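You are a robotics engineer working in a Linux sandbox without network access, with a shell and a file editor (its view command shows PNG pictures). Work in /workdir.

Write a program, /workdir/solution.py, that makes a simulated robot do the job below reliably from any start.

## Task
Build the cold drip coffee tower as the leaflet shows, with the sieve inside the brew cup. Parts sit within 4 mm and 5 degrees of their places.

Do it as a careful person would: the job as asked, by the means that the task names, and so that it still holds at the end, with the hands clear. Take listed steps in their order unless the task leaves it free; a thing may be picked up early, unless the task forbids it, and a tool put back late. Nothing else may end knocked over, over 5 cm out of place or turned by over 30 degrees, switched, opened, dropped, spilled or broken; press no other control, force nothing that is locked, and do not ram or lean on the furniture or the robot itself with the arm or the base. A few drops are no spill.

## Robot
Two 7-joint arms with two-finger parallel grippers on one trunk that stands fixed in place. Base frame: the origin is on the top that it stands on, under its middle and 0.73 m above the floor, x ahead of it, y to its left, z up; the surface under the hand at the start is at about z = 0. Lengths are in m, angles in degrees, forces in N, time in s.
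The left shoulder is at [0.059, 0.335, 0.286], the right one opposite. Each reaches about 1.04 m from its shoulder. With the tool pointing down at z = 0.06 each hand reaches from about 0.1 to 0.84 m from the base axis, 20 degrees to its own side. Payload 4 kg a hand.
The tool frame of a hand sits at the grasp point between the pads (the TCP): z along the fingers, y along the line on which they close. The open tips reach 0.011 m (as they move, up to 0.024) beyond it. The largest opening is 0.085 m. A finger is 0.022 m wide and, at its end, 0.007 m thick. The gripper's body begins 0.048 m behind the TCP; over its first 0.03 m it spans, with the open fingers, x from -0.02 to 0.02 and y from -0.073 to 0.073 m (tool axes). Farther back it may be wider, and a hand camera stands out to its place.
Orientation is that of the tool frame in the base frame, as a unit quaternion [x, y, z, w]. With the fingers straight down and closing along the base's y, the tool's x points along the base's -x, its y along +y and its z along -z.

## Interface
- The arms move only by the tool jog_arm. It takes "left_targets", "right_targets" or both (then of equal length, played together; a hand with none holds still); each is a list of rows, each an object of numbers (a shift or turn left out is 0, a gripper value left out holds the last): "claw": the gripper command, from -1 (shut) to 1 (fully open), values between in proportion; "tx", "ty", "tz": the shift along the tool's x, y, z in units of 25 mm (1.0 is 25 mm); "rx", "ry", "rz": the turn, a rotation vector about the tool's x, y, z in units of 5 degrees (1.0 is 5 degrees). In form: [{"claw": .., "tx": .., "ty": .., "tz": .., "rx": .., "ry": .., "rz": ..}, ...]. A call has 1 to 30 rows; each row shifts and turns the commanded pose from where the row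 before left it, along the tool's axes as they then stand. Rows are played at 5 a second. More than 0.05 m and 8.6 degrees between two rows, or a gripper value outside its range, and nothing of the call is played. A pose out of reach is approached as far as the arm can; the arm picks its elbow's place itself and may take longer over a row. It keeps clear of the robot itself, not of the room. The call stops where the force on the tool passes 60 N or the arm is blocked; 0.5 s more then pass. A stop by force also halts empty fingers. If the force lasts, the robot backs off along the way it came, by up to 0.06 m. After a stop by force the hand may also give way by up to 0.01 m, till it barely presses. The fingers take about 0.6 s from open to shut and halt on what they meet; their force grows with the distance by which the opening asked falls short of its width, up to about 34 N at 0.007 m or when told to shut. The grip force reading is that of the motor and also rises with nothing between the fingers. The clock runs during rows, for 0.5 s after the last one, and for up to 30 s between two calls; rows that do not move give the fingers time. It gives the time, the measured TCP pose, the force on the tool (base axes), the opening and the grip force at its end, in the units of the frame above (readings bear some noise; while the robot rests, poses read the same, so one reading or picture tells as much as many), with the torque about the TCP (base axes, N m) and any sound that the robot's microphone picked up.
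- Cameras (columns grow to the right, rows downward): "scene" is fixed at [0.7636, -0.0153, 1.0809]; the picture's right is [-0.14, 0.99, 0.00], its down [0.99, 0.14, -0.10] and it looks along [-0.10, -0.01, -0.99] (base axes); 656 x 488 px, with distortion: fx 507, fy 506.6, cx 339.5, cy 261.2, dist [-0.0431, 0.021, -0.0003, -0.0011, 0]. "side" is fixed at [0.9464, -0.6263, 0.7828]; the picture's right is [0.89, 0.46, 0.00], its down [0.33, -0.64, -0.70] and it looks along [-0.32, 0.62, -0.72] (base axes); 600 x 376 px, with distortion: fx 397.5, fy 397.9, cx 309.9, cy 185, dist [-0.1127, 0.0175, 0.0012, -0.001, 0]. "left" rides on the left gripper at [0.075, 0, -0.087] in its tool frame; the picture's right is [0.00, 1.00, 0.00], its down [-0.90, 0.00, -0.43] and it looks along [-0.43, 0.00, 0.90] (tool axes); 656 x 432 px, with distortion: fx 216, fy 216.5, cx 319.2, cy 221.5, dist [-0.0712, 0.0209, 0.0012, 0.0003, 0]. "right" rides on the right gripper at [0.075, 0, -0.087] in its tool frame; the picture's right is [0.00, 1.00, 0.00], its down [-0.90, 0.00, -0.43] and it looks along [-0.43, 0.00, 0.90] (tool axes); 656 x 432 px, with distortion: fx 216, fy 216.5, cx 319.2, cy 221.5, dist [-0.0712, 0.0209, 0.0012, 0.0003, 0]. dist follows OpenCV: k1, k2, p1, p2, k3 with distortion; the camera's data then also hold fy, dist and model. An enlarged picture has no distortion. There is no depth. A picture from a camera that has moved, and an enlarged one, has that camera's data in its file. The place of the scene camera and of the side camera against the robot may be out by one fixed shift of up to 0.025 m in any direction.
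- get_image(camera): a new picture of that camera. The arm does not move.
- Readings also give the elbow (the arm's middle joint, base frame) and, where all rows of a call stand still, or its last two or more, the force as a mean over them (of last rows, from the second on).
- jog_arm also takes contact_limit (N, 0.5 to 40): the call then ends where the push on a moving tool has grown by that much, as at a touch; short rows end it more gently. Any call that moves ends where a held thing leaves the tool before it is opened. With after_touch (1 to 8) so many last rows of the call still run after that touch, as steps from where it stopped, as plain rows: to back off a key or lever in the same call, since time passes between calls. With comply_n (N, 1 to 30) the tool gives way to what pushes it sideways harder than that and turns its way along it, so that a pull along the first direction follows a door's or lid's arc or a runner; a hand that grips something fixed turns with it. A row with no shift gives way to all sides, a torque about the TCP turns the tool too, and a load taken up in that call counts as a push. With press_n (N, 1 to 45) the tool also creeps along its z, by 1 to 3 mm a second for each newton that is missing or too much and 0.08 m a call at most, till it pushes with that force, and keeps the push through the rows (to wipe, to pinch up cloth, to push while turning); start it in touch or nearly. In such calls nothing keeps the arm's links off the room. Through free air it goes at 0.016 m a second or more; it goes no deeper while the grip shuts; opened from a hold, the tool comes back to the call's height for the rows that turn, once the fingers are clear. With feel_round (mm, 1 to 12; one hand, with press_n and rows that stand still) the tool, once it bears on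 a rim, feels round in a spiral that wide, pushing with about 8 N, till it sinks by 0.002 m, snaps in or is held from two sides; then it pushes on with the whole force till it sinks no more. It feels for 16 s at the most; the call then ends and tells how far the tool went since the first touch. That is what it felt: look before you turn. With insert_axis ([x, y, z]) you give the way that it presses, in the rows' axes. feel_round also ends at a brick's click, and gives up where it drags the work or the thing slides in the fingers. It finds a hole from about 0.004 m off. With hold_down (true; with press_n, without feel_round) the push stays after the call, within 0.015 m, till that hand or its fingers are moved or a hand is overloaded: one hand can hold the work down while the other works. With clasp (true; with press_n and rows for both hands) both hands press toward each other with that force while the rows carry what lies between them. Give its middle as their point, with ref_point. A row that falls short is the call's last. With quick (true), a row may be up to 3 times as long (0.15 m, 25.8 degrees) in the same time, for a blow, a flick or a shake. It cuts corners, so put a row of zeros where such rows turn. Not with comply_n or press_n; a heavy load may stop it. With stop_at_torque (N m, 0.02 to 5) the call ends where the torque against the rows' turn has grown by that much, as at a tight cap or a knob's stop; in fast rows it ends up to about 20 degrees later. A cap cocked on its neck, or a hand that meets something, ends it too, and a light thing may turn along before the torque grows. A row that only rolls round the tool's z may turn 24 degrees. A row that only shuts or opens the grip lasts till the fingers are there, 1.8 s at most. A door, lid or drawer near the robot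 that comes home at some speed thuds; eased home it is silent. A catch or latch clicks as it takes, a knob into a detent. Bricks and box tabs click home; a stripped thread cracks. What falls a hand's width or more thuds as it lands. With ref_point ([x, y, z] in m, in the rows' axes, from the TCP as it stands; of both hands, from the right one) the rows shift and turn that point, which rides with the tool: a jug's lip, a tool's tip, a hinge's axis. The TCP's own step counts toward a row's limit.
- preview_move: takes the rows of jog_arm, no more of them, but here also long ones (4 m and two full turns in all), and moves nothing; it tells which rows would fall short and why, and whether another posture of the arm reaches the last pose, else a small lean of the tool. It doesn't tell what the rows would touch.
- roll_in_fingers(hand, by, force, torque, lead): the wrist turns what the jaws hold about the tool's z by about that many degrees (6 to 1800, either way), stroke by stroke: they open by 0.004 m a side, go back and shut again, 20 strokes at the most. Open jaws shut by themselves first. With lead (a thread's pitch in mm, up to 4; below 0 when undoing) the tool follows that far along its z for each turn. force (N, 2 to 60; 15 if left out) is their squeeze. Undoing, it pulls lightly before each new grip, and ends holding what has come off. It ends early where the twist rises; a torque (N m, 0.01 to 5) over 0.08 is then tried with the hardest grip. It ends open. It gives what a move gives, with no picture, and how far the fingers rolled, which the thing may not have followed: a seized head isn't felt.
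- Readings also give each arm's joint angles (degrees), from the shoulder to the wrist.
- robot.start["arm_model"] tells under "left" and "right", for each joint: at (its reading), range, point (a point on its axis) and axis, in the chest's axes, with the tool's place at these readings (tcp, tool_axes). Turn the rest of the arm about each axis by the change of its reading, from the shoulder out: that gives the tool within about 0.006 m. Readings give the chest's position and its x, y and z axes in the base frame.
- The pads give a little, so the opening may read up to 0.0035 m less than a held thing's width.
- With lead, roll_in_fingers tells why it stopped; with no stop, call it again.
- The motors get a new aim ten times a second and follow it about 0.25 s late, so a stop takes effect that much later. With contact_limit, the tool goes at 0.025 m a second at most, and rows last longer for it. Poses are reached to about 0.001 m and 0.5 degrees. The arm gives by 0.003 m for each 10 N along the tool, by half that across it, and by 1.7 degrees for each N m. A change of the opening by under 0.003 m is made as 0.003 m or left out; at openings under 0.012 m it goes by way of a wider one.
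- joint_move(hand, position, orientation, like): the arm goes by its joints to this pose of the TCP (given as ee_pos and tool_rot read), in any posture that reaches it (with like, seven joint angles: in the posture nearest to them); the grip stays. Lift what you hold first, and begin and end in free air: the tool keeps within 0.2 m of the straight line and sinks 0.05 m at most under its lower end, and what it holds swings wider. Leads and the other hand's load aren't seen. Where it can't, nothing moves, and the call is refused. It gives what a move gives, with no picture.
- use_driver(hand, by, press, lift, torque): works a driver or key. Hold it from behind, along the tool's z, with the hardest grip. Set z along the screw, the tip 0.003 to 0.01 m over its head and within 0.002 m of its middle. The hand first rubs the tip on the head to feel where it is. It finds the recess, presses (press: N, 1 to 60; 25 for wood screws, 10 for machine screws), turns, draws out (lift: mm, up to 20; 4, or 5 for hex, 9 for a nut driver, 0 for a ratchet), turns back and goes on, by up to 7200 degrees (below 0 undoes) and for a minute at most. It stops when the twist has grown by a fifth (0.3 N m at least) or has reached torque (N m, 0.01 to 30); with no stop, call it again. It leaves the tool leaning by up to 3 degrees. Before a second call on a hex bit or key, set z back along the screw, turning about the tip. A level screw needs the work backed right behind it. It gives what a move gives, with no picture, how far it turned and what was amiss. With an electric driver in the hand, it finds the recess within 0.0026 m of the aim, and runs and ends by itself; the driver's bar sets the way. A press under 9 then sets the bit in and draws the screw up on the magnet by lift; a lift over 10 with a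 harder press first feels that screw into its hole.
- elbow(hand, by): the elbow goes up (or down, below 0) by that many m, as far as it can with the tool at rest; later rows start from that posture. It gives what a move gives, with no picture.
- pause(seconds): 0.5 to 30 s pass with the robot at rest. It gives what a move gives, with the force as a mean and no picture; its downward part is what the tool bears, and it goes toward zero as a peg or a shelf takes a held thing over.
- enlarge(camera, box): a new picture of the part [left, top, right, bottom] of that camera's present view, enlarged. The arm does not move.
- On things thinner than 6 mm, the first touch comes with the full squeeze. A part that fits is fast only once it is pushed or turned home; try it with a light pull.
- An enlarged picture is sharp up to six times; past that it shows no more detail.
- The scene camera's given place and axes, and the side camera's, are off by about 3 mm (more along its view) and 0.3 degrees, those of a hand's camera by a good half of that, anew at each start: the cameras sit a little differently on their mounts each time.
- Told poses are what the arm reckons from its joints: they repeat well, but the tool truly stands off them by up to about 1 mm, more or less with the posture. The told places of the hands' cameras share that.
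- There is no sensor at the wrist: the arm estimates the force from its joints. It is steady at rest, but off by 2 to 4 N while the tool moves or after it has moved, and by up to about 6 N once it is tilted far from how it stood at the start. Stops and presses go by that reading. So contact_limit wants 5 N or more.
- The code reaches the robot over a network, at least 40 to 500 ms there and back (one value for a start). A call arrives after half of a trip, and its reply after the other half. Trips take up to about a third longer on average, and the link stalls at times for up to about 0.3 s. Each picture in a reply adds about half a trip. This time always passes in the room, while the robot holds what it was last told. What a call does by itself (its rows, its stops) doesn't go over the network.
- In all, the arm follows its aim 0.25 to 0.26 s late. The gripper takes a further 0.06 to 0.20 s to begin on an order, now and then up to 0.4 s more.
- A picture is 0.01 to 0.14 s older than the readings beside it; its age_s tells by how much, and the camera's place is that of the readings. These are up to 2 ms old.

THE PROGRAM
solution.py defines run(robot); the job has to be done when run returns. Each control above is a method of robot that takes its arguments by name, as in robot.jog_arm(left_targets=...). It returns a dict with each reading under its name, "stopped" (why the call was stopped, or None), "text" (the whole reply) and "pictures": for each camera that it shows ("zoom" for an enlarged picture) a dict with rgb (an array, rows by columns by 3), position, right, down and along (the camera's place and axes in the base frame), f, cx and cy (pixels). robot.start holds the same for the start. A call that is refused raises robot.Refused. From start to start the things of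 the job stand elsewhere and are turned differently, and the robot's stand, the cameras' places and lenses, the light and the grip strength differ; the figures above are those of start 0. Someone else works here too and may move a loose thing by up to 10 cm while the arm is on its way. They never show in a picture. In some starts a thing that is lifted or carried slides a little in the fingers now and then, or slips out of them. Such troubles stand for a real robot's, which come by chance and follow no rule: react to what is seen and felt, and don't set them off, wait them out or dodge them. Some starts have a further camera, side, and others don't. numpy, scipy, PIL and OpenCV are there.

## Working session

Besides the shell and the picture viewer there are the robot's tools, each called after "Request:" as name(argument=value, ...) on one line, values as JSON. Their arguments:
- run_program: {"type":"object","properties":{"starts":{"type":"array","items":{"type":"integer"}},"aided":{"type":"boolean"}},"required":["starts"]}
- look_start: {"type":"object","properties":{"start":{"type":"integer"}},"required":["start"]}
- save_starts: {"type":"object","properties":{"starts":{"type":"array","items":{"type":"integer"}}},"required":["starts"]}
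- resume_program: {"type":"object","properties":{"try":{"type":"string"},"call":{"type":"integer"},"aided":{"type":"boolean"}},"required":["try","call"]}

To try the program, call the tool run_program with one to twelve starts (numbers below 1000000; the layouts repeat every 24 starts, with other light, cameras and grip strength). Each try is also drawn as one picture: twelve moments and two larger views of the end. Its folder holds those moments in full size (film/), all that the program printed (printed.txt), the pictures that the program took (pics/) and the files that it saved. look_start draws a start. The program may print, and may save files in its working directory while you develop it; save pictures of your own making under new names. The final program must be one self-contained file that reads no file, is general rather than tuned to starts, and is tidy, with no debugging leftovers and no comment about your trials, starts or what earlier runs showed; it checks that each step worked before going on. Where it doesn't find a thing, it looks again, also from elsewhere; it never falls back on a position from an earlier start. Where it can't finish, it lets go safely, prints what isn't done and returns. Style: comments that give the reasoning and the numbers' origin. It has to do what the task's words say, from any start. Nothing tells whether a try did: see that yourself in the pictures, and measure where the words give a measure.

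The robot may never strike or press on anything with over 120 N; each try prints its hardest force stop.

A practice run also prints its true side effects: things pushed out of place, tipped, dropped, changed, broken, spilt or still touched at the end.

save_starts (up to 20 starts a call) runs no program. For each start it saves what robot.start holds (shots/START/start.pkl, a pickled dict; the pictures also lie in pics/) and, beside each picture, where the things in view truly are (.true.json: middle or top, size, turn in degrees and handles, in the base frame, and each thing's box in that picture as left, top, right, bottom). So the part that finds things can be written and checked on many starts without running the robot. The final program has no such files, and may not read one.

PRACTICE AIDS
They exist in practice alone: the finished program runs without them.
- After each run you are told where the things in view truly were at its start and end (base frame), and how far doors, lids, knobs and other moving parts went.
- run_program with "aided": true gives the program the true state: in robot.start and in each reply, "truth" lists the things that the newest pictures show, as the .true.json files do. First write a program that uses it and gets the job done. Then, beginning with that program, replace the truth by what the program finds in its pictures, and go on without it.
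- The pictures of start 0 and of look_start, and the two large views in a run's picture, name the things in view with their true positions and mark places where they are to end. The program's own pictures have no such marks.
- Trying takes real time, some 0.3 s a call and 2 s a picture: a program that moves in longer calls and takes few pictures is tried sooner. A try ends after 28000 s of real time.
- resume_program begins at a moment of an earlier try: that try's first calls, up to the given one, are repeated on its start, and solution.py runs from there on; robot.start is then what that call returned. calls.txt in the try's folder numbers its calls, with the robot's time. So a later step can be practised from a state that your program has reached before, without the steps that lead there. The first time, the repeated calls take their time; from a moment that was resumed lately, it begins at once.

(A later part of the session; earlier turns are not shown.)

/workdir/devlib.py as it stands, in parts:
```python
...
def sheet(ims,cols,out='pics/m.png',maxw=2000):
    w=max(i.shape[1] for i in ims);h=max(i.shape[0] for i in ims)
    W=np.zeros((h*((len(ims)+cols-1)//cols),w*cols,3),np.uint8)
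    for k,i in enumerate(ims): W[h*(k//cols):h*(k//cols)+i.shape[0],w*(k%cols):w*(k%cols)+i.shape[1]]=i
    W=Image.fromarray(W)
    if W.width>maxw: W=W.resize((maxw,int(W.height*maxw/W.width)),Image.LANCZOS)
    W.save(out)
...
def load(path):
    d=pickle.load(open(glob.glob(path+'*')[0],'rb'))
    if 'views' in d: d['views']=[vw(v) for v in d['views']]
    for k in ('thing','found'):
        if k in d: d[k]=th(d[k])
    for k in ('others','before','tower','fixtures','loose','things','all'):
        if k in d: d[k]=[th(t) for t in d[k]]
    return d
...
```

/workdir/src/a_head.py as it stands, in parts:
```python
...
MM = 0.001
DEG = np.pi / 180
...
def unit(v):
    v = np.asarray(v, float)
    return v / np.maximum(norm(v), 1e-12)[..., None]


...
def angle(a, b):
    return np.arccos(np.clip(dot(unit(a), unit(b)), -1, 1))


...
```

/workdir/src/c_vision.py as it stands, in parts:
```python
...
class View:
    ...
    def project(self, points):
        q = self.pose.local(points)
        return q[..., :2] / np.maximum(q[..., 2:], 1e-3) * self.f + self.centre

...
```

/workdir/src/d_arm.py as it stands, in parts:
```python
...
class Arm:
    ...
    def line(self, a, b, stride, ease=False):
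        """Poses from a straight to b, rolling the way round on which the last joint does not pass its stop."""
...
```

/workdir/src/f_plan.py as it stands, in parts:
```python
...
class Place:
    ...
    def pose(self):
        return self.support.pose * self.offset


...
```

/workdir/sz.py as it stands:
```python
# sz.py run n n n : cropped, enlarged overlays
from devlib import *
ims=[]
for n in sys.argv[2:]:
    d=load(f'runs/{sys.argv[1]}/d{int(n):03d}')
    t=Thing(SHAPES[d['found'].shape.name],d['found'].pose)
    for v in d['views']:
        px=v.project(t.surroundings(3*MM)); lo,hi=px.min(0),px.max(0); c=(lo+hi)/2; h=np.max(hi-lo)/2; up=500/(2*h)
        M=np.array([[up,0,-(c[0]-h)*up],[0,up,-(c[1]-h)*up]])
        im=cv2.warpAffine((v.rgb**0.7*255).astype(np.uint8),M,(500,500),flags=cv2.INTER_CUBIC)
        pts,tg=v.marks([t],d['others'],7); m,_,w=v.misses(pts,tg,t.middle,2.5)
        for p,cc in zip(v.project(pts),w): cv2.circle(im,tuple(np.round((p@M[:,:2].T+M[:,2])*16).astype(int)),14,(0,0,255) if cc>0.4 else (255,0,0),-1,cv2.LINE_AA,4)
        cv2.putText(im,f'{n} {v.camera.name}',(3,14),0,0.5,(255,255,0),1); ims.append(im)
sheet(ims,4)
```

```bash
cd /workdir; grep -n "PLACED cup" runs/014_start2/log.txt; awk '/PLACED cup/{f=1} f' runs/014_start2/log.txt | grep -v "grip left 85\|grip right 85" | sed 's/shifts.*//' | cut -c1-190 | head -200
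```

```text
120: 407.8 PLACED cup [549.7 -27.2 121. ] tilt 0.0 cpu 8 real 558
 407.8 PLACED cup [549.7 -27.2 121. ] tilt 0.0 cpu 8 real 558
 407.8 CHOOSE ('right', 'sieve [ 663.4 -196.2    8.7] tilt 0.0', 'tilt 0', array([ 0.  ,  0.  , 61.48]), 'slack', 0.008, 'cost 3.11') 3.8s
 417.6   grip right 30.0 -> 30.0 0.0
 422.2   locate d038 sieve [ 663.6 -196.5    9.1] tilt 0.3 moved [ 0.22 -0.18  0.36] 0.3deg agr [0.74 0.79] 
 422.2   locate d039 sieve [ 663.6 -196.5    9.1] tilt 0.3 moved [ 0. -0. -0.] 0.0deg agr [0.74 0.79] 
 430.2   feel right left 0.2 F [-1.4  0.1 -1.3] j [  5  56 -17  63  16  63   8] 
 432.4   grip right 0.0 -> 14.0 41.9
 434.5 TROUBLE the sieve slipped out of the fingers
 438.1   confirm - [('ring', 0.81), ('reservoir', 0.63), ('dish', 0.66), ('lid', 0.88), ('short post', 0.68), ('short post', 0.63), ('short post', 0.54), ('rod', 0.67)]  []
 438.1 gather d040 1.2s missing []
 438.1     sieve [ 668.2 -202.     8.6] tilt 0.0 0.77
 438.1 CHOOSE ('right', 'sieve [ 668.2 -202.     8.6] tilt 0.0', 'tilt 0', array([ 0.  ,  0.  , 61.48]), 'slack', 0.008, 'cost 3.11') 3.1s
 445.6   grip right 30.0 -> 30.0 0.2
 450.8   locate d041 sieve [ 667.1 -199.8    8.8] tilt 0.3 moved [-1.01  2.33  0.15] 0.3deg agr [0.81 0.77] 
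 450.8   locate d042 sieve [ 667.1 -199.8    8.8] tilt 0.3 moved [-0.  0. -0.] 0.0deg agr [0.81 0.76] 
 458.9   feel right left 0.3 F [-1.2 -0.1 -0.1] j [  6  56 -14  62  14  64  -5] 
 462.1   grip right 0.0 -> 14.0 41.9
 474.7   locate d043 sieve [549.3 -29.8 213.7] tilt 1.8 moved [ 0.77 -2.03  2.08] 2.1deg agr [0.68 0.65] 
 478.5   locate d044 sieve [549.8 -26.9 186.6] tilt 1.7 moved [-0.34 -0.54 -0.74] 1.9deg agr [0.8 0.8] 
 487.2   feel right left 1.2 F [-1.6 -0.1  0.2] j [ 22  43 -24  66  19  74   0] 
 487.2   locate d045 sieve [549.6 -26.9 139.7] tilt 0.7 moved [-0.25 -0.63 -1.15] 0.6deg agr [0.76 0.  ] 
 487.2   insert True miss 1.3
 489.6   grip right 18.0 -> 18.5 0.1
 494.1   locate d046 sieve [550.6 -27.7 124.5] tilt 0.0 moved [ 0.8  -0.61 -1.02] 0.0deg agr [0.79 0.  ] 
 494.1 PLACED sieve [550.6 -27.7 125.5] tilt 0.0 cpu 9 real 666
 494.1 CHOOSE ('left', 'dish [592.1 139.9  10.2] tilt 0.0', 'tilt 0', array([ 0.  ,  0.  , 30.33]), 'slack', 0.008, 'cost 1.62') 2.6s
 503.0   grip left 70.0 -> 70.3 0.2
 510.4   locate d047 dish [590.8 138.4   8.4] tilt 0.0 moved [-1.29 -1.44 -1.75] 0.0deg agr [0.87 0.9 ] 
 510.4   locate d048 dish [590.8 138.4   8.4] tilt 0.0 moved [0. 0. 0.] 0.0deg agr [0.87 0.9 ] 
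 510.4   confirm - [('ring', 0.37), ('reservoir', 0.62), ('lid', 0.53), ('short post', 0.79), ('short post', 0.7), ('rod', 0.08)]  []
 519.3   feel left left 0.8 F [ 0.  -0.4 -1.3] j [23 50  6 80 -6 50  0] 
 523.0   grip left 0.0 -> 52.1 42.1
 535.5   locate d049 dish [550.1 -27.7 211.6] tilt 0.2 moved [-0.05 -0.46  0.91] 0.0deg agr [0.85 0.69] 
 539.2   locate d050 dish [550.4 -25.7 187.4] tilt 0.2 moved [-0.14  0.17  0.09] 0.3deg agr [0.84 0.71] 
 545.5   feel left left 0.4 F [ 1.6 -0.9 -1.4] j [36 45 -1 58  1 77  8] 
 545.5   locate d051 dish [550.1 -26.  174.4] tilt 0.4 moved [0.   0.08 0.09] 0.2deg agr [0.82 0.7 ] 
 545.5   insert True miss 0.6
 548.5   grip left 60.1 -> 60.5 0.0
 553.0   locate d052 dish [550.1 -26.1 174.2] tilt 0.1 moved [-0.03 -0.03  0.22] 0.1deg agr [0.86 0.74] 
 553.0 PLACED dish [550.1 -26.2 174. ] tilt 0.0 cpu 10 real 744
 553.0 CHOOSE ('left', 'short post [698.1 346.6   7.8] tilt 0.0', 'tilt 15', array([ 2.39,  0.  , 77.42]), 'slack', 0.008, 'cost 0.93') 1.0s
 560.1   grip left 38.0 -> 38.4 0.1
 565.7   locate d053 short post [695.3 343.4   9.1] tilt 0.1 moved [-2.67 -3.28  1.3 ] 0.1deg agr [0.8  0.83] 
 565.7   locate d054 short post [695.3 343.4   9.1] tilt 0.1 moved [-0.  0.  0.] 0.0deg agr [0.8  0.83] 
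 565.7   confirm - [('ring', 0.33), ('short post', 0.69), ('short post', 0.77)]  []
 573.4   feel left left 0.4 F [-0.8 -1.4 -0.9] j [ -5  48   0  78 -13  43  45] 
 576.6   grip left 0.0 -> 21.6 41.7
 593.9   locate d055 short post [582.5 -77.9 194.1] tilt 0.2 moved [ 1.25  0.8  -1.37] 0.1deg agr [0.82 0.69] 
 597.3   locate d056 short post [580.2 -77.3 172.1] tilt 0.2 moved [-0.16  0.01 -0.17] 0.1deg agr [0.8  0.65] 
 604.3   feel left left 1.2 F [ 0.4 -1.1 -0.4] j [38 41  1 62 -3 62  9] 
 604.3   locate d057 short post [580.5 -76.9 153.5] tilt 0.4 moved [-0.25 -0.2  -0.28] 0.1deg agr [0.75 0.62] 
 604.3   insert True miss 0.9
 606.5   grip left 29.6 -> 30.5 0.1
 611.1   locate d058 short post [580.4 -77.3 153.1] tilt 0.2 moved [0.1  0.34 0.07] 0.2deg agr [0.84 0.69] 
 611.1 PLACED short post [580.6 -77.4 153. ] tilt 0.0 cpu 8 real 820
 611.1 CHOOSE ('left', 'short post [695.6 283.4   8. ] tilt 0.0', 'tilt 8', array([ 1.29,  0.  , 79.15]), 'slack', 0.008, 'cost 0.69') 0.1s
 616.6   grip left 38.0 -> 38.4 0.1
 622.0   locate d059 short post [695.7 283.6   9. ] tilt 0.2 moved [0.18 0.19 0.99] 0.2deg agr [0.76 0.82] 
 622.0   locate d060 short post [695.7 283.7   9. ] tilt 0.1 moved [0.   0.01 0.  ] 0.0deg agr [0.76 0.82] 
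 622.0   confirm - [('ring', 0.36), ('lid', 0.81), ('short post', 0.59)]  []
 630.3   feel left left 0.7 F [-0.5  0.1 -0.2] j [  5  51   6  70 -11  53  35] 
 634.5   grip left 0.0 -> 21.6 41.8
 646.6   locate d061 short post [580.6  27.  197.5] tilt 0.6 moved [-0.24  0.34  0.54] 0.5deg agr [0.71 0.65] 
 651.3   locate d062 short post [581.2  25.7 171.7] tilt 0.4 moved [ 0.15 -0.16 -0.24] 0.4deg agr [0.73 0.58] 
 658.2   feel left left 0.8 F [0.5 0.1 0.5] j [34 37  8 68 -6 68  4] 
 658.2   locate d063 short post [579.9  25.5 153.1] tilt 0.2 moved [-0.13  0.42 -0.08] 0.2deg agr [0.7  0.65] 
 658.2   insert True miss 1.0
 660.3   grip left 29.6 -> 30.5 0.1
 664.9   locate d064 short post [580.1  25.5 153.2] tilt 0.2 moved [-0.59  0.03  0.15] 0.2deg agr [0.88 0.64] 
 664.9 PLACED short post [580.2  25.4 153. ] tilt 0.0 cpu 7 real 901
 664.9 CHOOSE ('left', 'short post [695.9 223.6   8.1] tilt 0.0', 'tilt 0', array([ 0.  ,  0.  , 79.24]), 'slack', 0.008, 'cost 0.25') 0.0s
 670.8   grip left 38.0 -> 38.4 0.1
 677.0   locate d065 short post [695.8 223.5   8.8] tilt 0.1 moved [ 0.   -0.15  0.74] 0.1deg agr [0.75 0.84] 
 677.0   locate d066 short post [695.8 223.5   8.8] tilt 0.1 moved [ 0.   -0.01 -0.  ] 0.0deg agr [0.75 0.84] 
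 677.0   confirm - [('ring', 0.44), ('lid', 0.8), ('rod', 0.53)]  []
 685.4   feel left left 0.7 F [-0.3 -0.6  0.6] j [ 14  57  11  56 -10  68  11] 
 687.6   grip left 0.0 -> 21.6 41.8
 703.8   locate d067 short post [492.  -26.1 196.1] tilt 0.5 moved [-0.07  0.06  0.77] 0.5deg agr [0.72 0.72] 
 707.5   locate d068 short post [491.  -26.8 171.8] tilt 0.1 moved [-0.01 -0.18 -0.  ] 0.2deg agr [0.64 0.73] 
 714.5   feel left left 0.4 F [-1.2 -0.3 -1.1] j [42 37  5 68 -4 76 -7] 
 714.5   locate d069 short post [490.3 -27.2 153.2] tilt 0.4 moved [-0.16  0.1  -0.06] 0.1deg agr [0.64 0.71] 
 714.5   insert True miss 0.8
 716.9   grip left 29.6 -> 30.5 0.0
 721.5   locate d070 short post [490.3 -26.9 153.3] tilt 0.2 moved [-0.4  -0.31  0.28] 0.2deg agr [0.78 0.68] 
 721.5 PLACED short post [490.4 -27.1 153. ] tilt 0.0 cpu 7 real 983
 721.5 CHOOSE ('left', 'ring [527.8 295.1  26.6] tilt 0.0', 'tilt 0', array([25.63, 44.38, 17.43]), 'slack', 0.008, 'cost -0.05') 0.1s
 726.8   grip left 69.5 -> 69.2 0.1
 732.8   locate d071 ring [526.  293.8  18.7] tilt 0.1 moved [-1.8  -1.31 -7.91] 0.3deg agr [0.87 0.9 ] 
 732.8   locate d072 ring [526.  293.8  18.7] tilt 0.1 moved [0. 0. 0.] 0.0deg agr [0.87 0.9 ] 
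 732.8   confirm - [('reservoir', 0.0)]  []
 741.9   feel left left 1.1 F [ 0.3  0.4 -0.8] j [ 10  40  18 108 -20  35 -10] 
 746.6   grip left 0.0 -> 52.1 41.6
 760.6   locate d073 ring [551.6 -25.8 282.3] tilt 0.3 moved [-0.49  0.61  1.22] 0.3deg agr [0.87 0.87] 
 766.0   locate d074 ring [550.7 -26.1 257.8] tilt 0.2 moved [-0.11  0.15 -0.28] 0.2deg agr [0.9  0.86] 
 772.7   feel left left 0.7 F [ 0.   0.4 -0.9] j [ 44  37  20  65 -12  80 -55] 
 772.7   locate d075 ring [550.6 -26.3 238.5] tilt 0.4 moved [-0.09 -0.04  0.02] 0.2deg agr [0.85 0.84] 
 772.7   insert True miss 1.1
 775.5   grip left 60.1 -> 59.9 0.1
 780.1   locate d076 ring [550.6 -26.3 238.2] tilt 0.2 moved [-0.3   0.16  0.16] 0.3deg agr [0.89 0.85] 
 780.1 PLACED ring [550.6 -26.3 238. ] tilt 0.0 cpu 6 real 1075
 780.1 CHOOSE ('right', 'reservoir [479.6 138.8   9.3] tilt 0.0', 'tilt 8', array([ 0.56,  0.  , 92.98]), 'slack', 0.008, 'cost 0.69') 0.3s
 786.6   grip right 76.0 -> 76.4 0.2
 796.8   locate d077 reservoir [480.9 138.3   9.4] tilt 0.3 moved [ 1.21 -0.27  0.03] 0.3deg agr [0.79 0.74] 
 796.8   locate d078 reservoir [480.9 138.3   9.3] tilt 0.3 moved [ 0.02 -0.01 -0.  ] 0.0deg agr [0.8  0.74] 
 804.9   feel right left 1.2 F [-1.2 -1.9  0. ] j [ 36  51 -25  71  24  55 -19] 
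 809.5   grip right 0.0 -> 58.5 40.9
 823.2   locate d079 reservoir [550.6 -26.4 278.4] tilt 1.5 moved [ 1.69 -1.09  1.64] 1.4deg agr [0.77 0.67] 
 828.0   locate d080 reservoir [550.  -25.5 253. ] tilt 0.3 moved [ 0.08  0.35 -0.37] 0.2deg agr [0.82 0.68] 
 836.7   feel right left 0.8 F [-2.2 -0.2  0. ] j [ 20  33 -25  64  17  78 -12] 
 836.7   locate d081 reservoir [549.5 -27.4 218.3] tilt 0.0 moved [-0.04 -0.26 -0.13] 0.2deg agr [0.81 0.76] 
 836.7   insert True miss 0.9
 839.9   grip right 66.5 -> 66.4 0.0
 844.5   locate d082 reservoir [549.4 -27.3 218.1] tilt 0.2 moved [-0.24 -0.58  0.08] 0.2deg agr [0.74 0.71] 
 844.5 PLACED reservoir [549.6 -27.2 218. ] tilt 0.0 cpu 8 real 1167
 844.5 CHOOSE ('left', 'lid [722.4 106.9  10.2] tilt 0.0', 'tilt 22', array([ 1.51,  0.  , 30.23]), 'slack', 0.008, 'cost 3.39') 2.6s
 853.6   grip left 76.0 -> 75.9 0.0
 860.0   locate d083 lid [721.7 106.7   8.8] tilt 0.4 moved [-0.8  -0.2  -1.36] 0.4deg agr [0.92 0.95] 
 860.0   locate d084 lid [721.5 106.6   8.8] tilt 0.2 moved [-0.09 -0.02 -0.01] 0.5deg agr [0.93 0.95] 
 860.0   confirm - [('rod', 0.43)]  []
 868.0   feel left left 1.2 F [ 0.8 -1.4 -0.2] j [  7  59  -9  67 -12  41  57] 
 871.5   grip left 0.0 -> 58.0 42.1
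 878.7   feel left left 0.8 F [ 0.5  0.  -0.4] j [  7  59 -10  66 -12  42  57] 
 880.2   grip left 66.0 -> 66.1 0.1
 884.8 TROUBLE the lid was held badly
 888.6     move left [0.42 0.52 0.34] err 3.1 mm 0.52 deg j [-23  13   7  85  -2  82  60] pred [ 0 82 59] strain 0.00
 888.6   confirm - [('lid', 0.87), ('rod', 0.51)]  []
 888.6 CHOOSE ('left', 'lid [723.9 105.7   9. ] tilt 0.0', 'tilt 22', array([ 1.51,  0.  , 30.23]), 'slack', 0.008, 'cost 3.39') 1.7s
 892.3   grip left 76.0 -> 75.9 0.1
 897.9   locate d085 lid [721.6 105.3   8.7] tilt 0.1 moved [-2.32 -0.38 -0.32] 0.1deg agr [0.91 0.93] 
 897.9   locate d086 lid [721.6 105.3   8.7] tilt 0.1 moved [-0.   -0.    0.01] 0.0deg agr [0.91 0.93] 
 897.9   confirm - [('rod', 0.41)]  []
 906.2   feel left left 0.6 F [ 0.4 -1.3 -2.6] j [  7  59  -9  67 -14  41  58] 
 908.9   grip left 0.0 -> 58.0 41.8
 916.1   feel left left 0.6 F [ 0.5 -1.1  0.5] j [  8  59  -8  67 -14  41  59] 
 917.1   grip left 66.0 -> 66.1 0.1
 921.7 TROUBLE the lid was held badly
 925.5   confirm - [('lid', 0.87), ('rod', 0.57)]  []
 925.5 CHOOSE ('left', 'lid [723.  105.8   8.5] tilt 0.1', 'tilt 30', array([ 2.01,  0.  , 31.48]), 'slack', 0.008, 'cost 4.02') 2.2s
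 929.7   grip left 76.0 -> 75.9 0.0
 935.8   locate d087 lid [720.7 105.9   9.1] tilt 0.3 moved [-2.33  0.01  0.56] 0.4deg agr [0.91 0.96] 
 935.8   locate d088 lid [720.7 105.9   9.1] tilt 0.3 moved [0.01 0.   0.01] 0.1deg agr [0.91 0.96] 
 935.8   confirm - [('rod', 0.46)]  []
 942.8   feel left left 1.1 F [ 1.7 -0.9 -0.3] j [  0  62 -15  65 -21  45  83] 
 947.4   grip left 0.0 -> 59.9 41.4
 960.7   locate d089 lid [550.4 -28.5 352.5] tilt 0.4 moved [ 0.01 -0.43  0.25] 0.4deg agr [0.93 0.81] 
 965.2   locate d090 lid [549.5 -27.5 327.9] tilt 0.1 moved [-0.01 -0.17 -0.  ] 0.2deg agr [0.97 0.87] 
 969.0   feel left left 0.8 F [-0.2 -0.5 -0.7] j [42 19  6 83  3 47 -9] 
 969.0   locate d091 lid [550.4 -28.2 315.4] tilt 0.2 moved [-0.3   0.19 -0.13] 0.6deg agr [0.95 0.75] 
 969.0   insert True miss 0.6
 971.2   grip left 67.9 -> 68.9 0.1
 975.8   locate d092 lid [550.3 -27.9 315.3] tilt 0.5 moved [ 0.38 -0.34  0.31] 0.5deg agr [0.97 0.84] 
 975.8 PLACED lid [550.4 -28.  315. ] tilt 0.0 cpu 7 real 1314
 975.8 CHOOSE ('left', 'rod [704.6  23.1   8.4] tilt 0.0', 'tilt 30', array([  4.72,   0.  , 109.68]), 'slack', 0.008, 'cost 3.31') 2.4s
 983.6   grip left 32.0 -> 31.6 0.0
 991.4   locate d093 rod [702.4  19.2   4.7] tilt 3.6 moved [-1.34 -0.91 -3.78] 3.6deg agr [0.65 0.76] 
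 991.4   locate d094 rod [699.8  15.5   4.2] tilt 6.3 moved [-1.28 -1.88 -0.63] 2.7deg agr [0.7 0.7] 
1000.2   feel left left 0.7 F [ 1.1  0.3 -1.2] j [  2  59 -22  62 -18  50  73] 
1004.4   grip left 0.0 -> 16.0 41.7
1006.7     move left [0.71 0.03 0.15] err 2.2 mm 0.73 deg j [  2  56 -22  60 -18  54  71] pred [-15  53  69] strain 0.00
1021.4   locate d095 rod [549.8 -25.6 364. ] tilt 1.3 moved [ 0.25  1.76 -0.86] 1.3deg agr [0.68 0.62] 
1024.9   locate d096 rod [551.7 -29.4 339.5] tilt 0.9 moved [ 0.29 -0.85 -0.38] 1.1deg agr [0.71 0.6 ] 
1031.9   feel left left 74.1 F [ 0.3  0.2 -0.8] j [28 19 -7 68 -4 64 12] stopped in row 10 (left hand): the force on the tool changed by as much as was asked; the commanded pose now lies on 
1031.9   locate d097 rod [551.5 -30.7 326.7] tilt 1.8 moved [ 0.16 -1.11 -0.43] 1.5deg agr [0.75 0.61] 
1031.9   insert False miss 73.9
1035.3   locate d098 rod [550.9 -34.8 348.8] tilt 4.5 moved [-0.31 -2.    0.08] 2.7deg agr [0.65 0.63] 
1039.2   locate d099 rod [550.3 -28.2 340.5] tilt 0.3 moved [-0.08 -0.1  -0.12] 0.1deg agr [0.67 0.6 ] 
1046.2   feel left left 73.0 F [ 0.5 -0.4  0. ] j [31 20 -6 64  1 68 10] stopped in row 10 (left hand): the force on the tool changed by as much as was asked; the commanded pose now lies on 
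1046.2   locate d100 rod [550.4 -28.3 326.1] tilt 0.1 moved [-0.07  0.23  0.05] 0.3deg agr [0.67 0.59] 
1046.2   insert False miss 73.1
1049.7   locate d101 rod [550.8 -29.1 348.4] tilt 0.6 moved [ 0.03 -0.54 -0.47] 0.8deg agr [0.7  0.64] 
1053.7   locate d102 rod [550.1 -31.6 339.3] tilt 2.5 moved [ 0.17 -1.6  -0.7 ] 2.4deg agr [0.7  0.62] 
1057.0   locate d103 rod [551.1 -27.  339.9] tilt 0.5 moved [-0.1   0.19 -0.3 ] 0.2deg agr [0.64 0.57] 
1064.0   feel left left 71.0 F [2.  0.  0.4] j [33 22 -6 61  4 71  9] stopped in row 11 (left hand): the force on the tool changed by as much as was asked; the commanded pose now lies on the
1064.0   locate d104 rod [551.3 -29.8 324.1] tilt 1.0 moved [ 0.2  -0.61  0.08] 0.8deg agr [0.71 0.58] 
1064.0   insert False miss 71.2
1067.8   locate d105 rod [551.2 -29.7 348.5] tilt 0.6 moved [-0.31  0.48 -0.52] 0.5deg agr [0.67 0.6 ] 
1072.8   locate d106 rod [551.3 -27.3 339.7] tilt 0.4 moved [ 0.16  0.03 -0.25] 0.2deg agr [0.7  0.57] 
1080.8   feel left left 70.2 F [ 0.4 -1.1 -0.3] j [33 22 -6 62  4 71  8] stopped in row 13 (left hand): the force on the tool changed by as much as was asked; the commanded pose now lies on 
1080.8   locate d107 rod [550.8 -27.8 323.8] tilt 0.5 moved [-0.08 -0.28  0.58] 0.3deg agr [0.68 0.61] 
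1080.8   insert False miss 70.9
1084.9   locate d108 rod [550.6 -27.9 348.3] tilt 0.6 moved [-0.31  0.31 -0.88] 0.3deg agr [0.68 0.61] 
1088.0   locate d109 rod [549.8 -28.3 339.9] tilt 0.2 moved [-0.1  -0.18 -0.33] 0.1deg agr [0.65 0.6 ] 
1095.6   feel left left 69.5 F [-0.7  0.9 -0.2] j [33 22 -6 61  5 72  8] stopped in row 12 (left hand): the force on the tool changed by as much as was asked; the commanded pose now lies on 
1095.6   locate d110 rod [550.2 -31.5 323. ] tilt 1.4 moved [ 0.39 -0.94  0.48] 1.2deg agr [0.65 0.59] 
1095.6   insert False miss 70.2
1099.6 TROUBLE the rod does not go in
1106.4     move left [0.42 0.52 0.48] err 2.4 mm 0.51 deg j [-23   7  29  73 -29  98  94] pred [-28  97  93] strain 0.06
1112.4   confirm - []  []
1122.5   locate d111 rod [556.1 -32.  365. ] tilt 5.5 moved [ 2.94 -1.   -0.94] 4.9deg agr [0.58 0.58] 
1127.1   locate d112 rod [549.3 -27.9 348.2] tilt 2.6 moved [ 0.15 -1.83  7.94] 2.4deg agr [0.6  0.69] 
1130.3   locate d113 rod [550.8 -29.3 340. ] tilt 0.7 moved [ 0.45 -0.77  0.13] 0.9deg agr [0.6  0.68] 
1136.9   feel left left 77.3 F [ 0.  -0.4 -1.5] j [34 26 -7 54  6 80  8] stopped in row 8 (left hand): the force on the tool changed by as much as was asked; the commanded pose now lies on t
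1136.9   locate d114 rod [549.1 -26.2 330.4] tilt 0.7 moved [0.06 0.54 0.14] 0.8deg agr [0.58 0.68] 
1136.9   insert False miss 77.5
1141.3   locate d115 rod [550.4 -27.3 348.2] tilt 0.1 moved [ 0.01 -0.26  0.09] 0.6deg agr [0.62 0.67] 
1146.7   locate d116 rod [549.2 -25.7 340.6] tilt 1.2 moved [-0.12  0.89 -0.16] 1.1deg agr [0.59 0.7 ] 
1149.2   locate d117 rod [550.6 -28.9 339.6] tilt 0.8 moved [ 0.22 -0.68 -0.17] 0.8deg agr [0.6 0.7] 
1154.7   feel left left 77.2 F [0.2 0.3 0. ] j [34 25 -7 54  6 79  8] stopped in row 8 (left hand): the force on the tool changed by as much as was asked; the commanded pose now lies on the 
1154.7   locate d118 rod [549.6 -27.9 330.4] tilt 0.3 moved [-0.27  0.    0.19] 0.1deg agr [0.55 0.65] 
1154.7   insert False miss 77.4
```

```bash
cd /workdir; python sz.py 014_start2 94 99 100 92
```

```text
(no output)
```

View /workdir/pics/m.png

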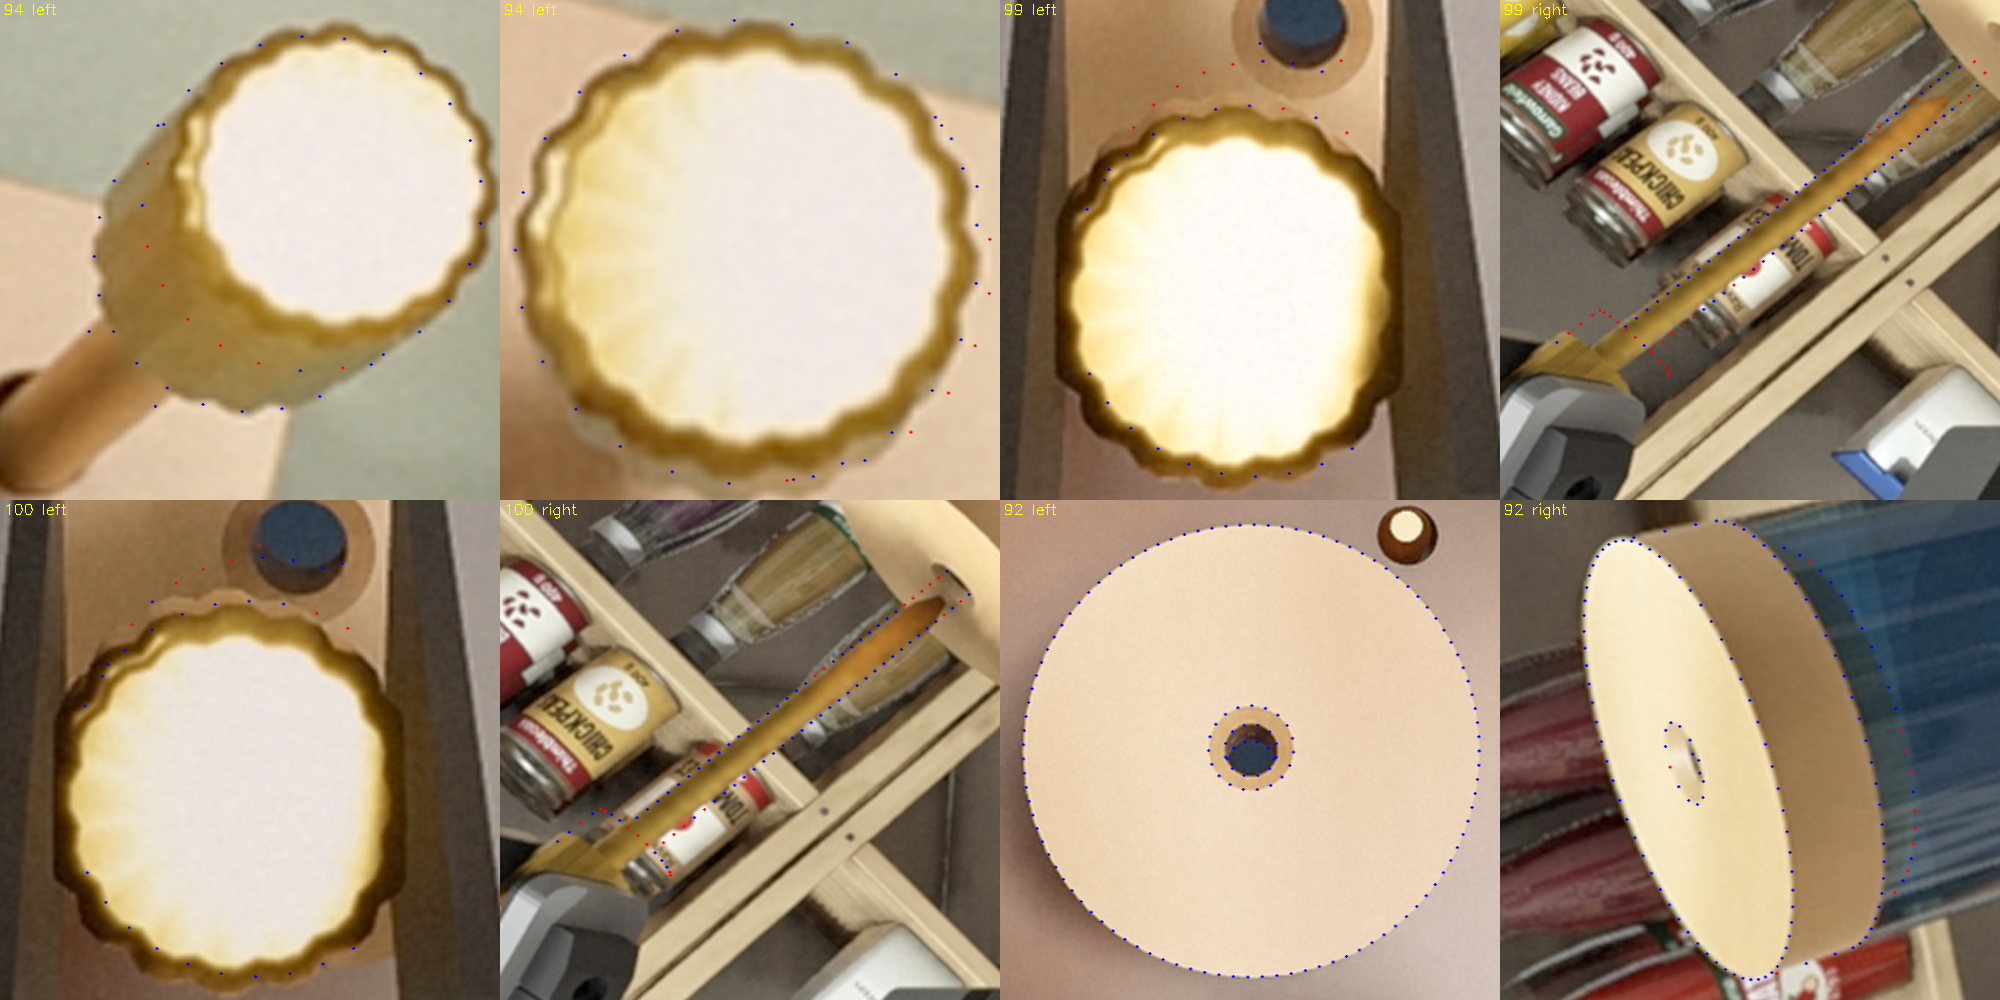

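```bash
cd /workdir; awk '/1154.7   insert/{f=1} f' runs/014_start2/log.txt | grep -v "grip left 85\|grip right 85" | sed 's/shifts.*//' | cut -c1-170 | tail -48; cat > t12.py <<'E'
from devlib import *
ims=[]
for n in (96,108,115):
    d=load(f'runs/014_start2/d{n:03d}'); v=d['views'][1]; t=d['found']
    # resample on the plane through the axis, square to the sight line: 8 px per mm
    ax=t.pose.axis; side=unit(np.cross(ax,v.pose.p-t.middle))
    z,x=np.meshgrid(np.arange(-15,105,1/12),np.arange(-13,13,1/12))
    P=t.pose.p+z[...,None]*MM*ax+x[...,None]*MM*side; px=v.project(P).astype(np.float32)
    im=cv2.remap((v.rgb**0.7*255).astype(np.uint8),px[...,0],px[...,1],cv2.INTER_CUBIC)
    for k in range(-10,105,5): cv2.line(im,((k+15)*12,0),((k+15)*12,14),(255,0,0)); cv2.putText(im,str(k),((k+15)*12-8,28),0,0.4,(255,255,0))
    for k in range(-10,11,2): cv2.line(im,(700,(k+13)*12),(712,(k+13)*12),(255,0,0))
    ims.append(im); print(angle(v.pose.p-t.middle,ax)/DEG)
sheet(ims,1)
E
python t12.py
```

```text
1228.1   feel left left 33.5 F [ 0.5 -1.  -0.4] j [ 16  52   2  61 -29  54  75] stopped in row 7 (left hand): the force on the tool changed by as much as was asked; the c
1229.5   grip left 24.0 -> 24.4 0.1
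1234.1 TROUBLE the rod was held badly
1237.9     move left [0.42 0.52 0.34] err 3.7 mm 0.42 deg j [-9 13 25 86 -5 82 63] pred [-4 82 62] strain 0.00
1237.9   confirm - [('rod', 0.61)]  []
1237.9 CHOOSE ('left', 'rod [704.9  24.2  37.8] tilt 6.5', 'tilt 30', array([  4.72,   0.  , 109.68]), 'slack', 0.008, 'cost 3.31') 1.9s
1241.6   grip left 32.0 -> 32.5 0.1
1247.8   locate d128 rod [710.3  31.4  33.5] tilt 7.3 moved [ 4.42  8.17 -4.4 ] 1.6deg agr [0.25 0.49] 
1247.8   locate d129 rod [711.3  30.   34.1] tilt 8.0 moved [ 0.44 -0.62  0.56] 1.0deg agr [0.22 0.47] 
1247.8 TROUBLE the rod is not where it was seen
1252.3   confirm - []  []
1252.3 gather d130 1.0s missing []
1252.3     rod [698.   25.9   8.2] tilt 0.0 0.68
1252.3 CHOOSE ('left', 'rod [698.   25.9   8.2] tilt 0.0', 'tilt 30', array([  4.72,   0.  , 115.68]), 'slack', 0.008, 'cost 5.09') 3.3s
1258.1   grip left 32.0 -> 32.5 0.2
1263.7   locate d131 rod [701.4  39.9  -7.9] tilt 1.2 moved [  2.9   13.13 -16.05] 1.2deg agr [0.22 0.48] 
1263.7   locate d132 rod [708.3  41.4  -7.3] tilt 5.1 moved [3.37 0.76 0.38] 4.3deg agr [0.22 0.53] 
1263.7 TROUBLE the rod is not where it was seen
1268.4   confirm - []  []
1268.4 gather d133 1.2s missing []
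1268.4     rod [698.   25.9   8.2] tilt 0.0 0.69
1268.4 CHOOSE ('left', 'rod [698.   25.9   8.2] tilt 0.0', 'tilt 30', array([  4.72,   0.  , 115.68]), 'slack', 0.008, 'cost 5.09') 3.7s
1274.8   grip left 32.0 -> 32.5 0.1
1278.5     move left [0.65 0.13 0.22] err 2.7 mm 0.20 deg j [  4  44  -1  65 -31  72  95] pred [-29  71  94] strain 0.00
1280.5   locate d134 rod [705.2  36.2  -5.3] tilt 2.5 moved [  8.83   9.02 -13.53] 2.5deg agr [0.31 0.4 ] 
1280.5   locate d135 rod [704.6  36.6  -5.4] tilt 3.0 moved [-0.27  0.16 -0.12] 0.5deg agr [0.3 0.4] 
1280.5 TROUBLE the rod is not where it was seen
1285.4   confirm - []  []
1285.4 gather d136 1.0s missing []
1285.4     rod [698.   25.8   8.1] tilt 0.0 0.67
1285.4 CHOOSE ('left', 'rod [698.   25.8   8.1] tilt 0.0', 'tilt 45', array([-10.68,   0.  , 111.18]), 'slack', 0.008, 'cost 5.59') 2.9s
1290.8   grip left 32.0 -> 32.5 0.1
1300.6   locate d137 rod [709.2  19.8  -7.5] tilt 1.5 moved [ 10.22  -5.12 -15.65] 1.5deg agr [0.39 0.24] 
1300.6   locate d138 rod [709.4  18.   -7.5] tilt 2.5 moved [ 0.09 -0.97 -0.05] 1.1deg agr [0.39 0.23] 
1300.6 TROUBLE the rod is not where it was seen
1306.3     move left [0.42 0.52 0.34] err 2.3 mm 0.29 deg j [-8 14 26 85 -6 82 65] pred [-5 82 63] strain 0.00
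1306.3   confirm - []  []
1306.3 gather d139 0.9s missing []
1306.3     rod [711.7  37.1   8. ] tilt 0.0 0.63
1306.3 CHOOSE ('left', 'rod [711.7  37.1   8. ] tilt 0.0', 'tilt 30', array([  4.72,   0.  , 115.68]), 'slack', 0.008, 'cost 5.09') 2.5s
1311.2   grip left 32.0 -> 32.5 0.1
1317.1   locate d140 rod [708.5  38.8  12.3] tilt 2.1 moved [-1.75  2.75  4.2 ] 2.1deg agr [0.4 0.5] 
1317.1   locate d141 rod [707.9  38.5  12.4] tilt 2.6 moved [-0.29 -0.13  0.14] 0.5deg agr [0.41 0.49] 
1323.7   feel left left 0.9 F [ 1.3 -0.5 -1.2] j [ 12  56   2  59 -36  59  80] 
1327.9   grip left 0.0 -> 0.0 32.2
1329.0   grip left 32.0 -> 31.9 0.0
1331.8 TROUBLE the rod was not between the fingers
1335.6 END real 1865
79.42640568410538
80.60549359321152
80.01335490233146
```

View /workdir/pics/m.png

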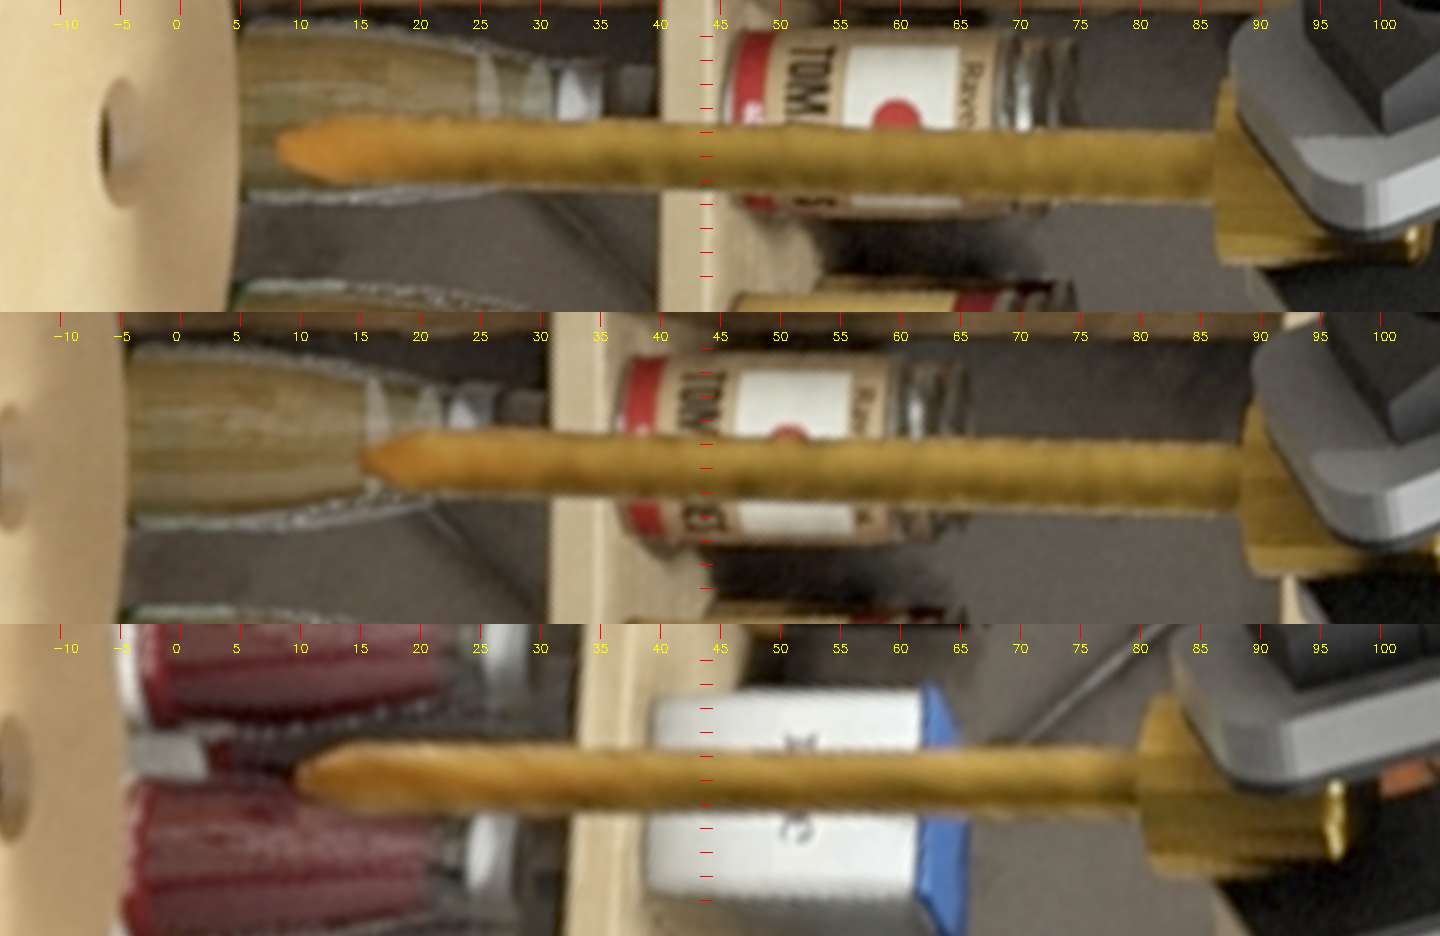

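```bash
cd /workdir; awk '/PLACED cup/{exit} 1' runs/014_start2/log.txt | grep -v "grip left 85\|grip right 85" | sed 's/shifts.*//' | cut -c1-150 | grep -A3 -B3 "insert False\|TROUBLE" | head -60; awk '/PLACED cup/{exit} 1' runs/014_start2/log.txt | grep "locate" | sed 's/shifts.*//' | awk 'NR>0' | grep "long post" | cut -c1-120; sed -n 1,3p runs/014_start2/calls.txt; grep -c enlarge runs/014_start2/calls.txt
```

```text
 141.4   locate d008 long post [ 695.4 -336.6    9.5] tilt 0.2 moved [-0.44  3.91  1.82] 0.2deg agr [0.86 0.86] 
 141.4   locate d009 long post [ 695.4 -336.6    9.5] tilt 0.2 moved [-0.01  0.    0.01] 0.0deg agr [0.86 0.86] 
 167.7   locate d010 long post [582.  -80.5  57.4] tilt 0.1 moved [ 1.39 -1.31 -0.12] 0.4deg agr [0.76 0.86] 
 171.9   locate d011 long post [580.5 -78.2  33.9] tilt 0.0 moved [ 0.08  0.06 -0.31] 0.1deg agr [0.77 0.77] 
 178.8   locate d012 long post [580.2 -78.5  14.1] tilt 0.1 moved [0.12 0.01 0.1 ] 0.1deg agr [0.75 0.74] 
 185.7   locate d013 long post [580.5 -78.4  13.5] tilt 0.2 moved [ 0.3   0.08 -0.56] 0.2deg agr [0.86 0.78] 
 196.0   locate d014 long post [ 694.9 -276.4    8.8] tilt 0.3 moved [ 0.14 -0.59  1.12] 0.3deg agr [0.79 0.84] 
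 196.0   locate d015 long post [ 695.1 -276.5    8.9] tilt 0.2 moved [ 0.1  -0.02  0.02] 0.1deg agr [0.8  0.84] 
 220.5   locate d016 long post [579.7  24.9  58.2] tilt 0.7 moved [ 0.53 -2.06  0.08] 0.5deg agr [0.73 0.77] 
 224.1   locate d017 long post [580.3  25.8  34. ] tilt 0.2 moved [-0.23  0.05  0.03] 0.1deg agr [0.8  0.72] 
 231.1   locate d018 long post [581.2  25.5  13.7] tilt 0.4 moved [ 0.01  0.13 -0.32] 0.1deg agr [0.8  0.71] 
 238.1   locate d019 long post [580.9  25.   13.3] tilt 0.2 moved [ 0.44 -0.06 -0.67] 0.2deg agr [0.85 0.81] 
 249.2   locate d020 long post [ 695.1 -396.2    9.6] tilt 0.3 moved [0.35 0.39 1.63] 0.3deg agr [0.69 0.71] 
 249.2   locate d021 long post [ 694.9 -396.2    9.7] tilt 0.4 moved [-0.05 -0.05  0.1 ] 0.1deg agr [0.71 0.68] 
 276.8   locate d022 long post [491.2 -28.7  58.4] tilt 0.4 moved [ 0.64 -2.4   0.28] 0.7deg agr [0.71 0.8 ] 
 282.5   locate d023 long post [491.4 -26.5  33. ] tilt 0.2 moved [-0.08  0.   -0.17] 0.1deg agr [0.77 0.8 ] 
 289.5   locate d024 long post [490.7 -26.7  14.3] tilt 0.2 moved [ 0.2   0.02 -0.41] 0.2deg agr [0.72 0.75] 
 296.8   locate d025 long post [490.6 -27.   14.1] tilt 0.2 moved [0.16 0.04 0.08] 0.2deg agr [0.86 0.78] 
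1 1.8 s jog_arm
2 7.0 s jog_arm
3 8.0 s jog_arm
293
```

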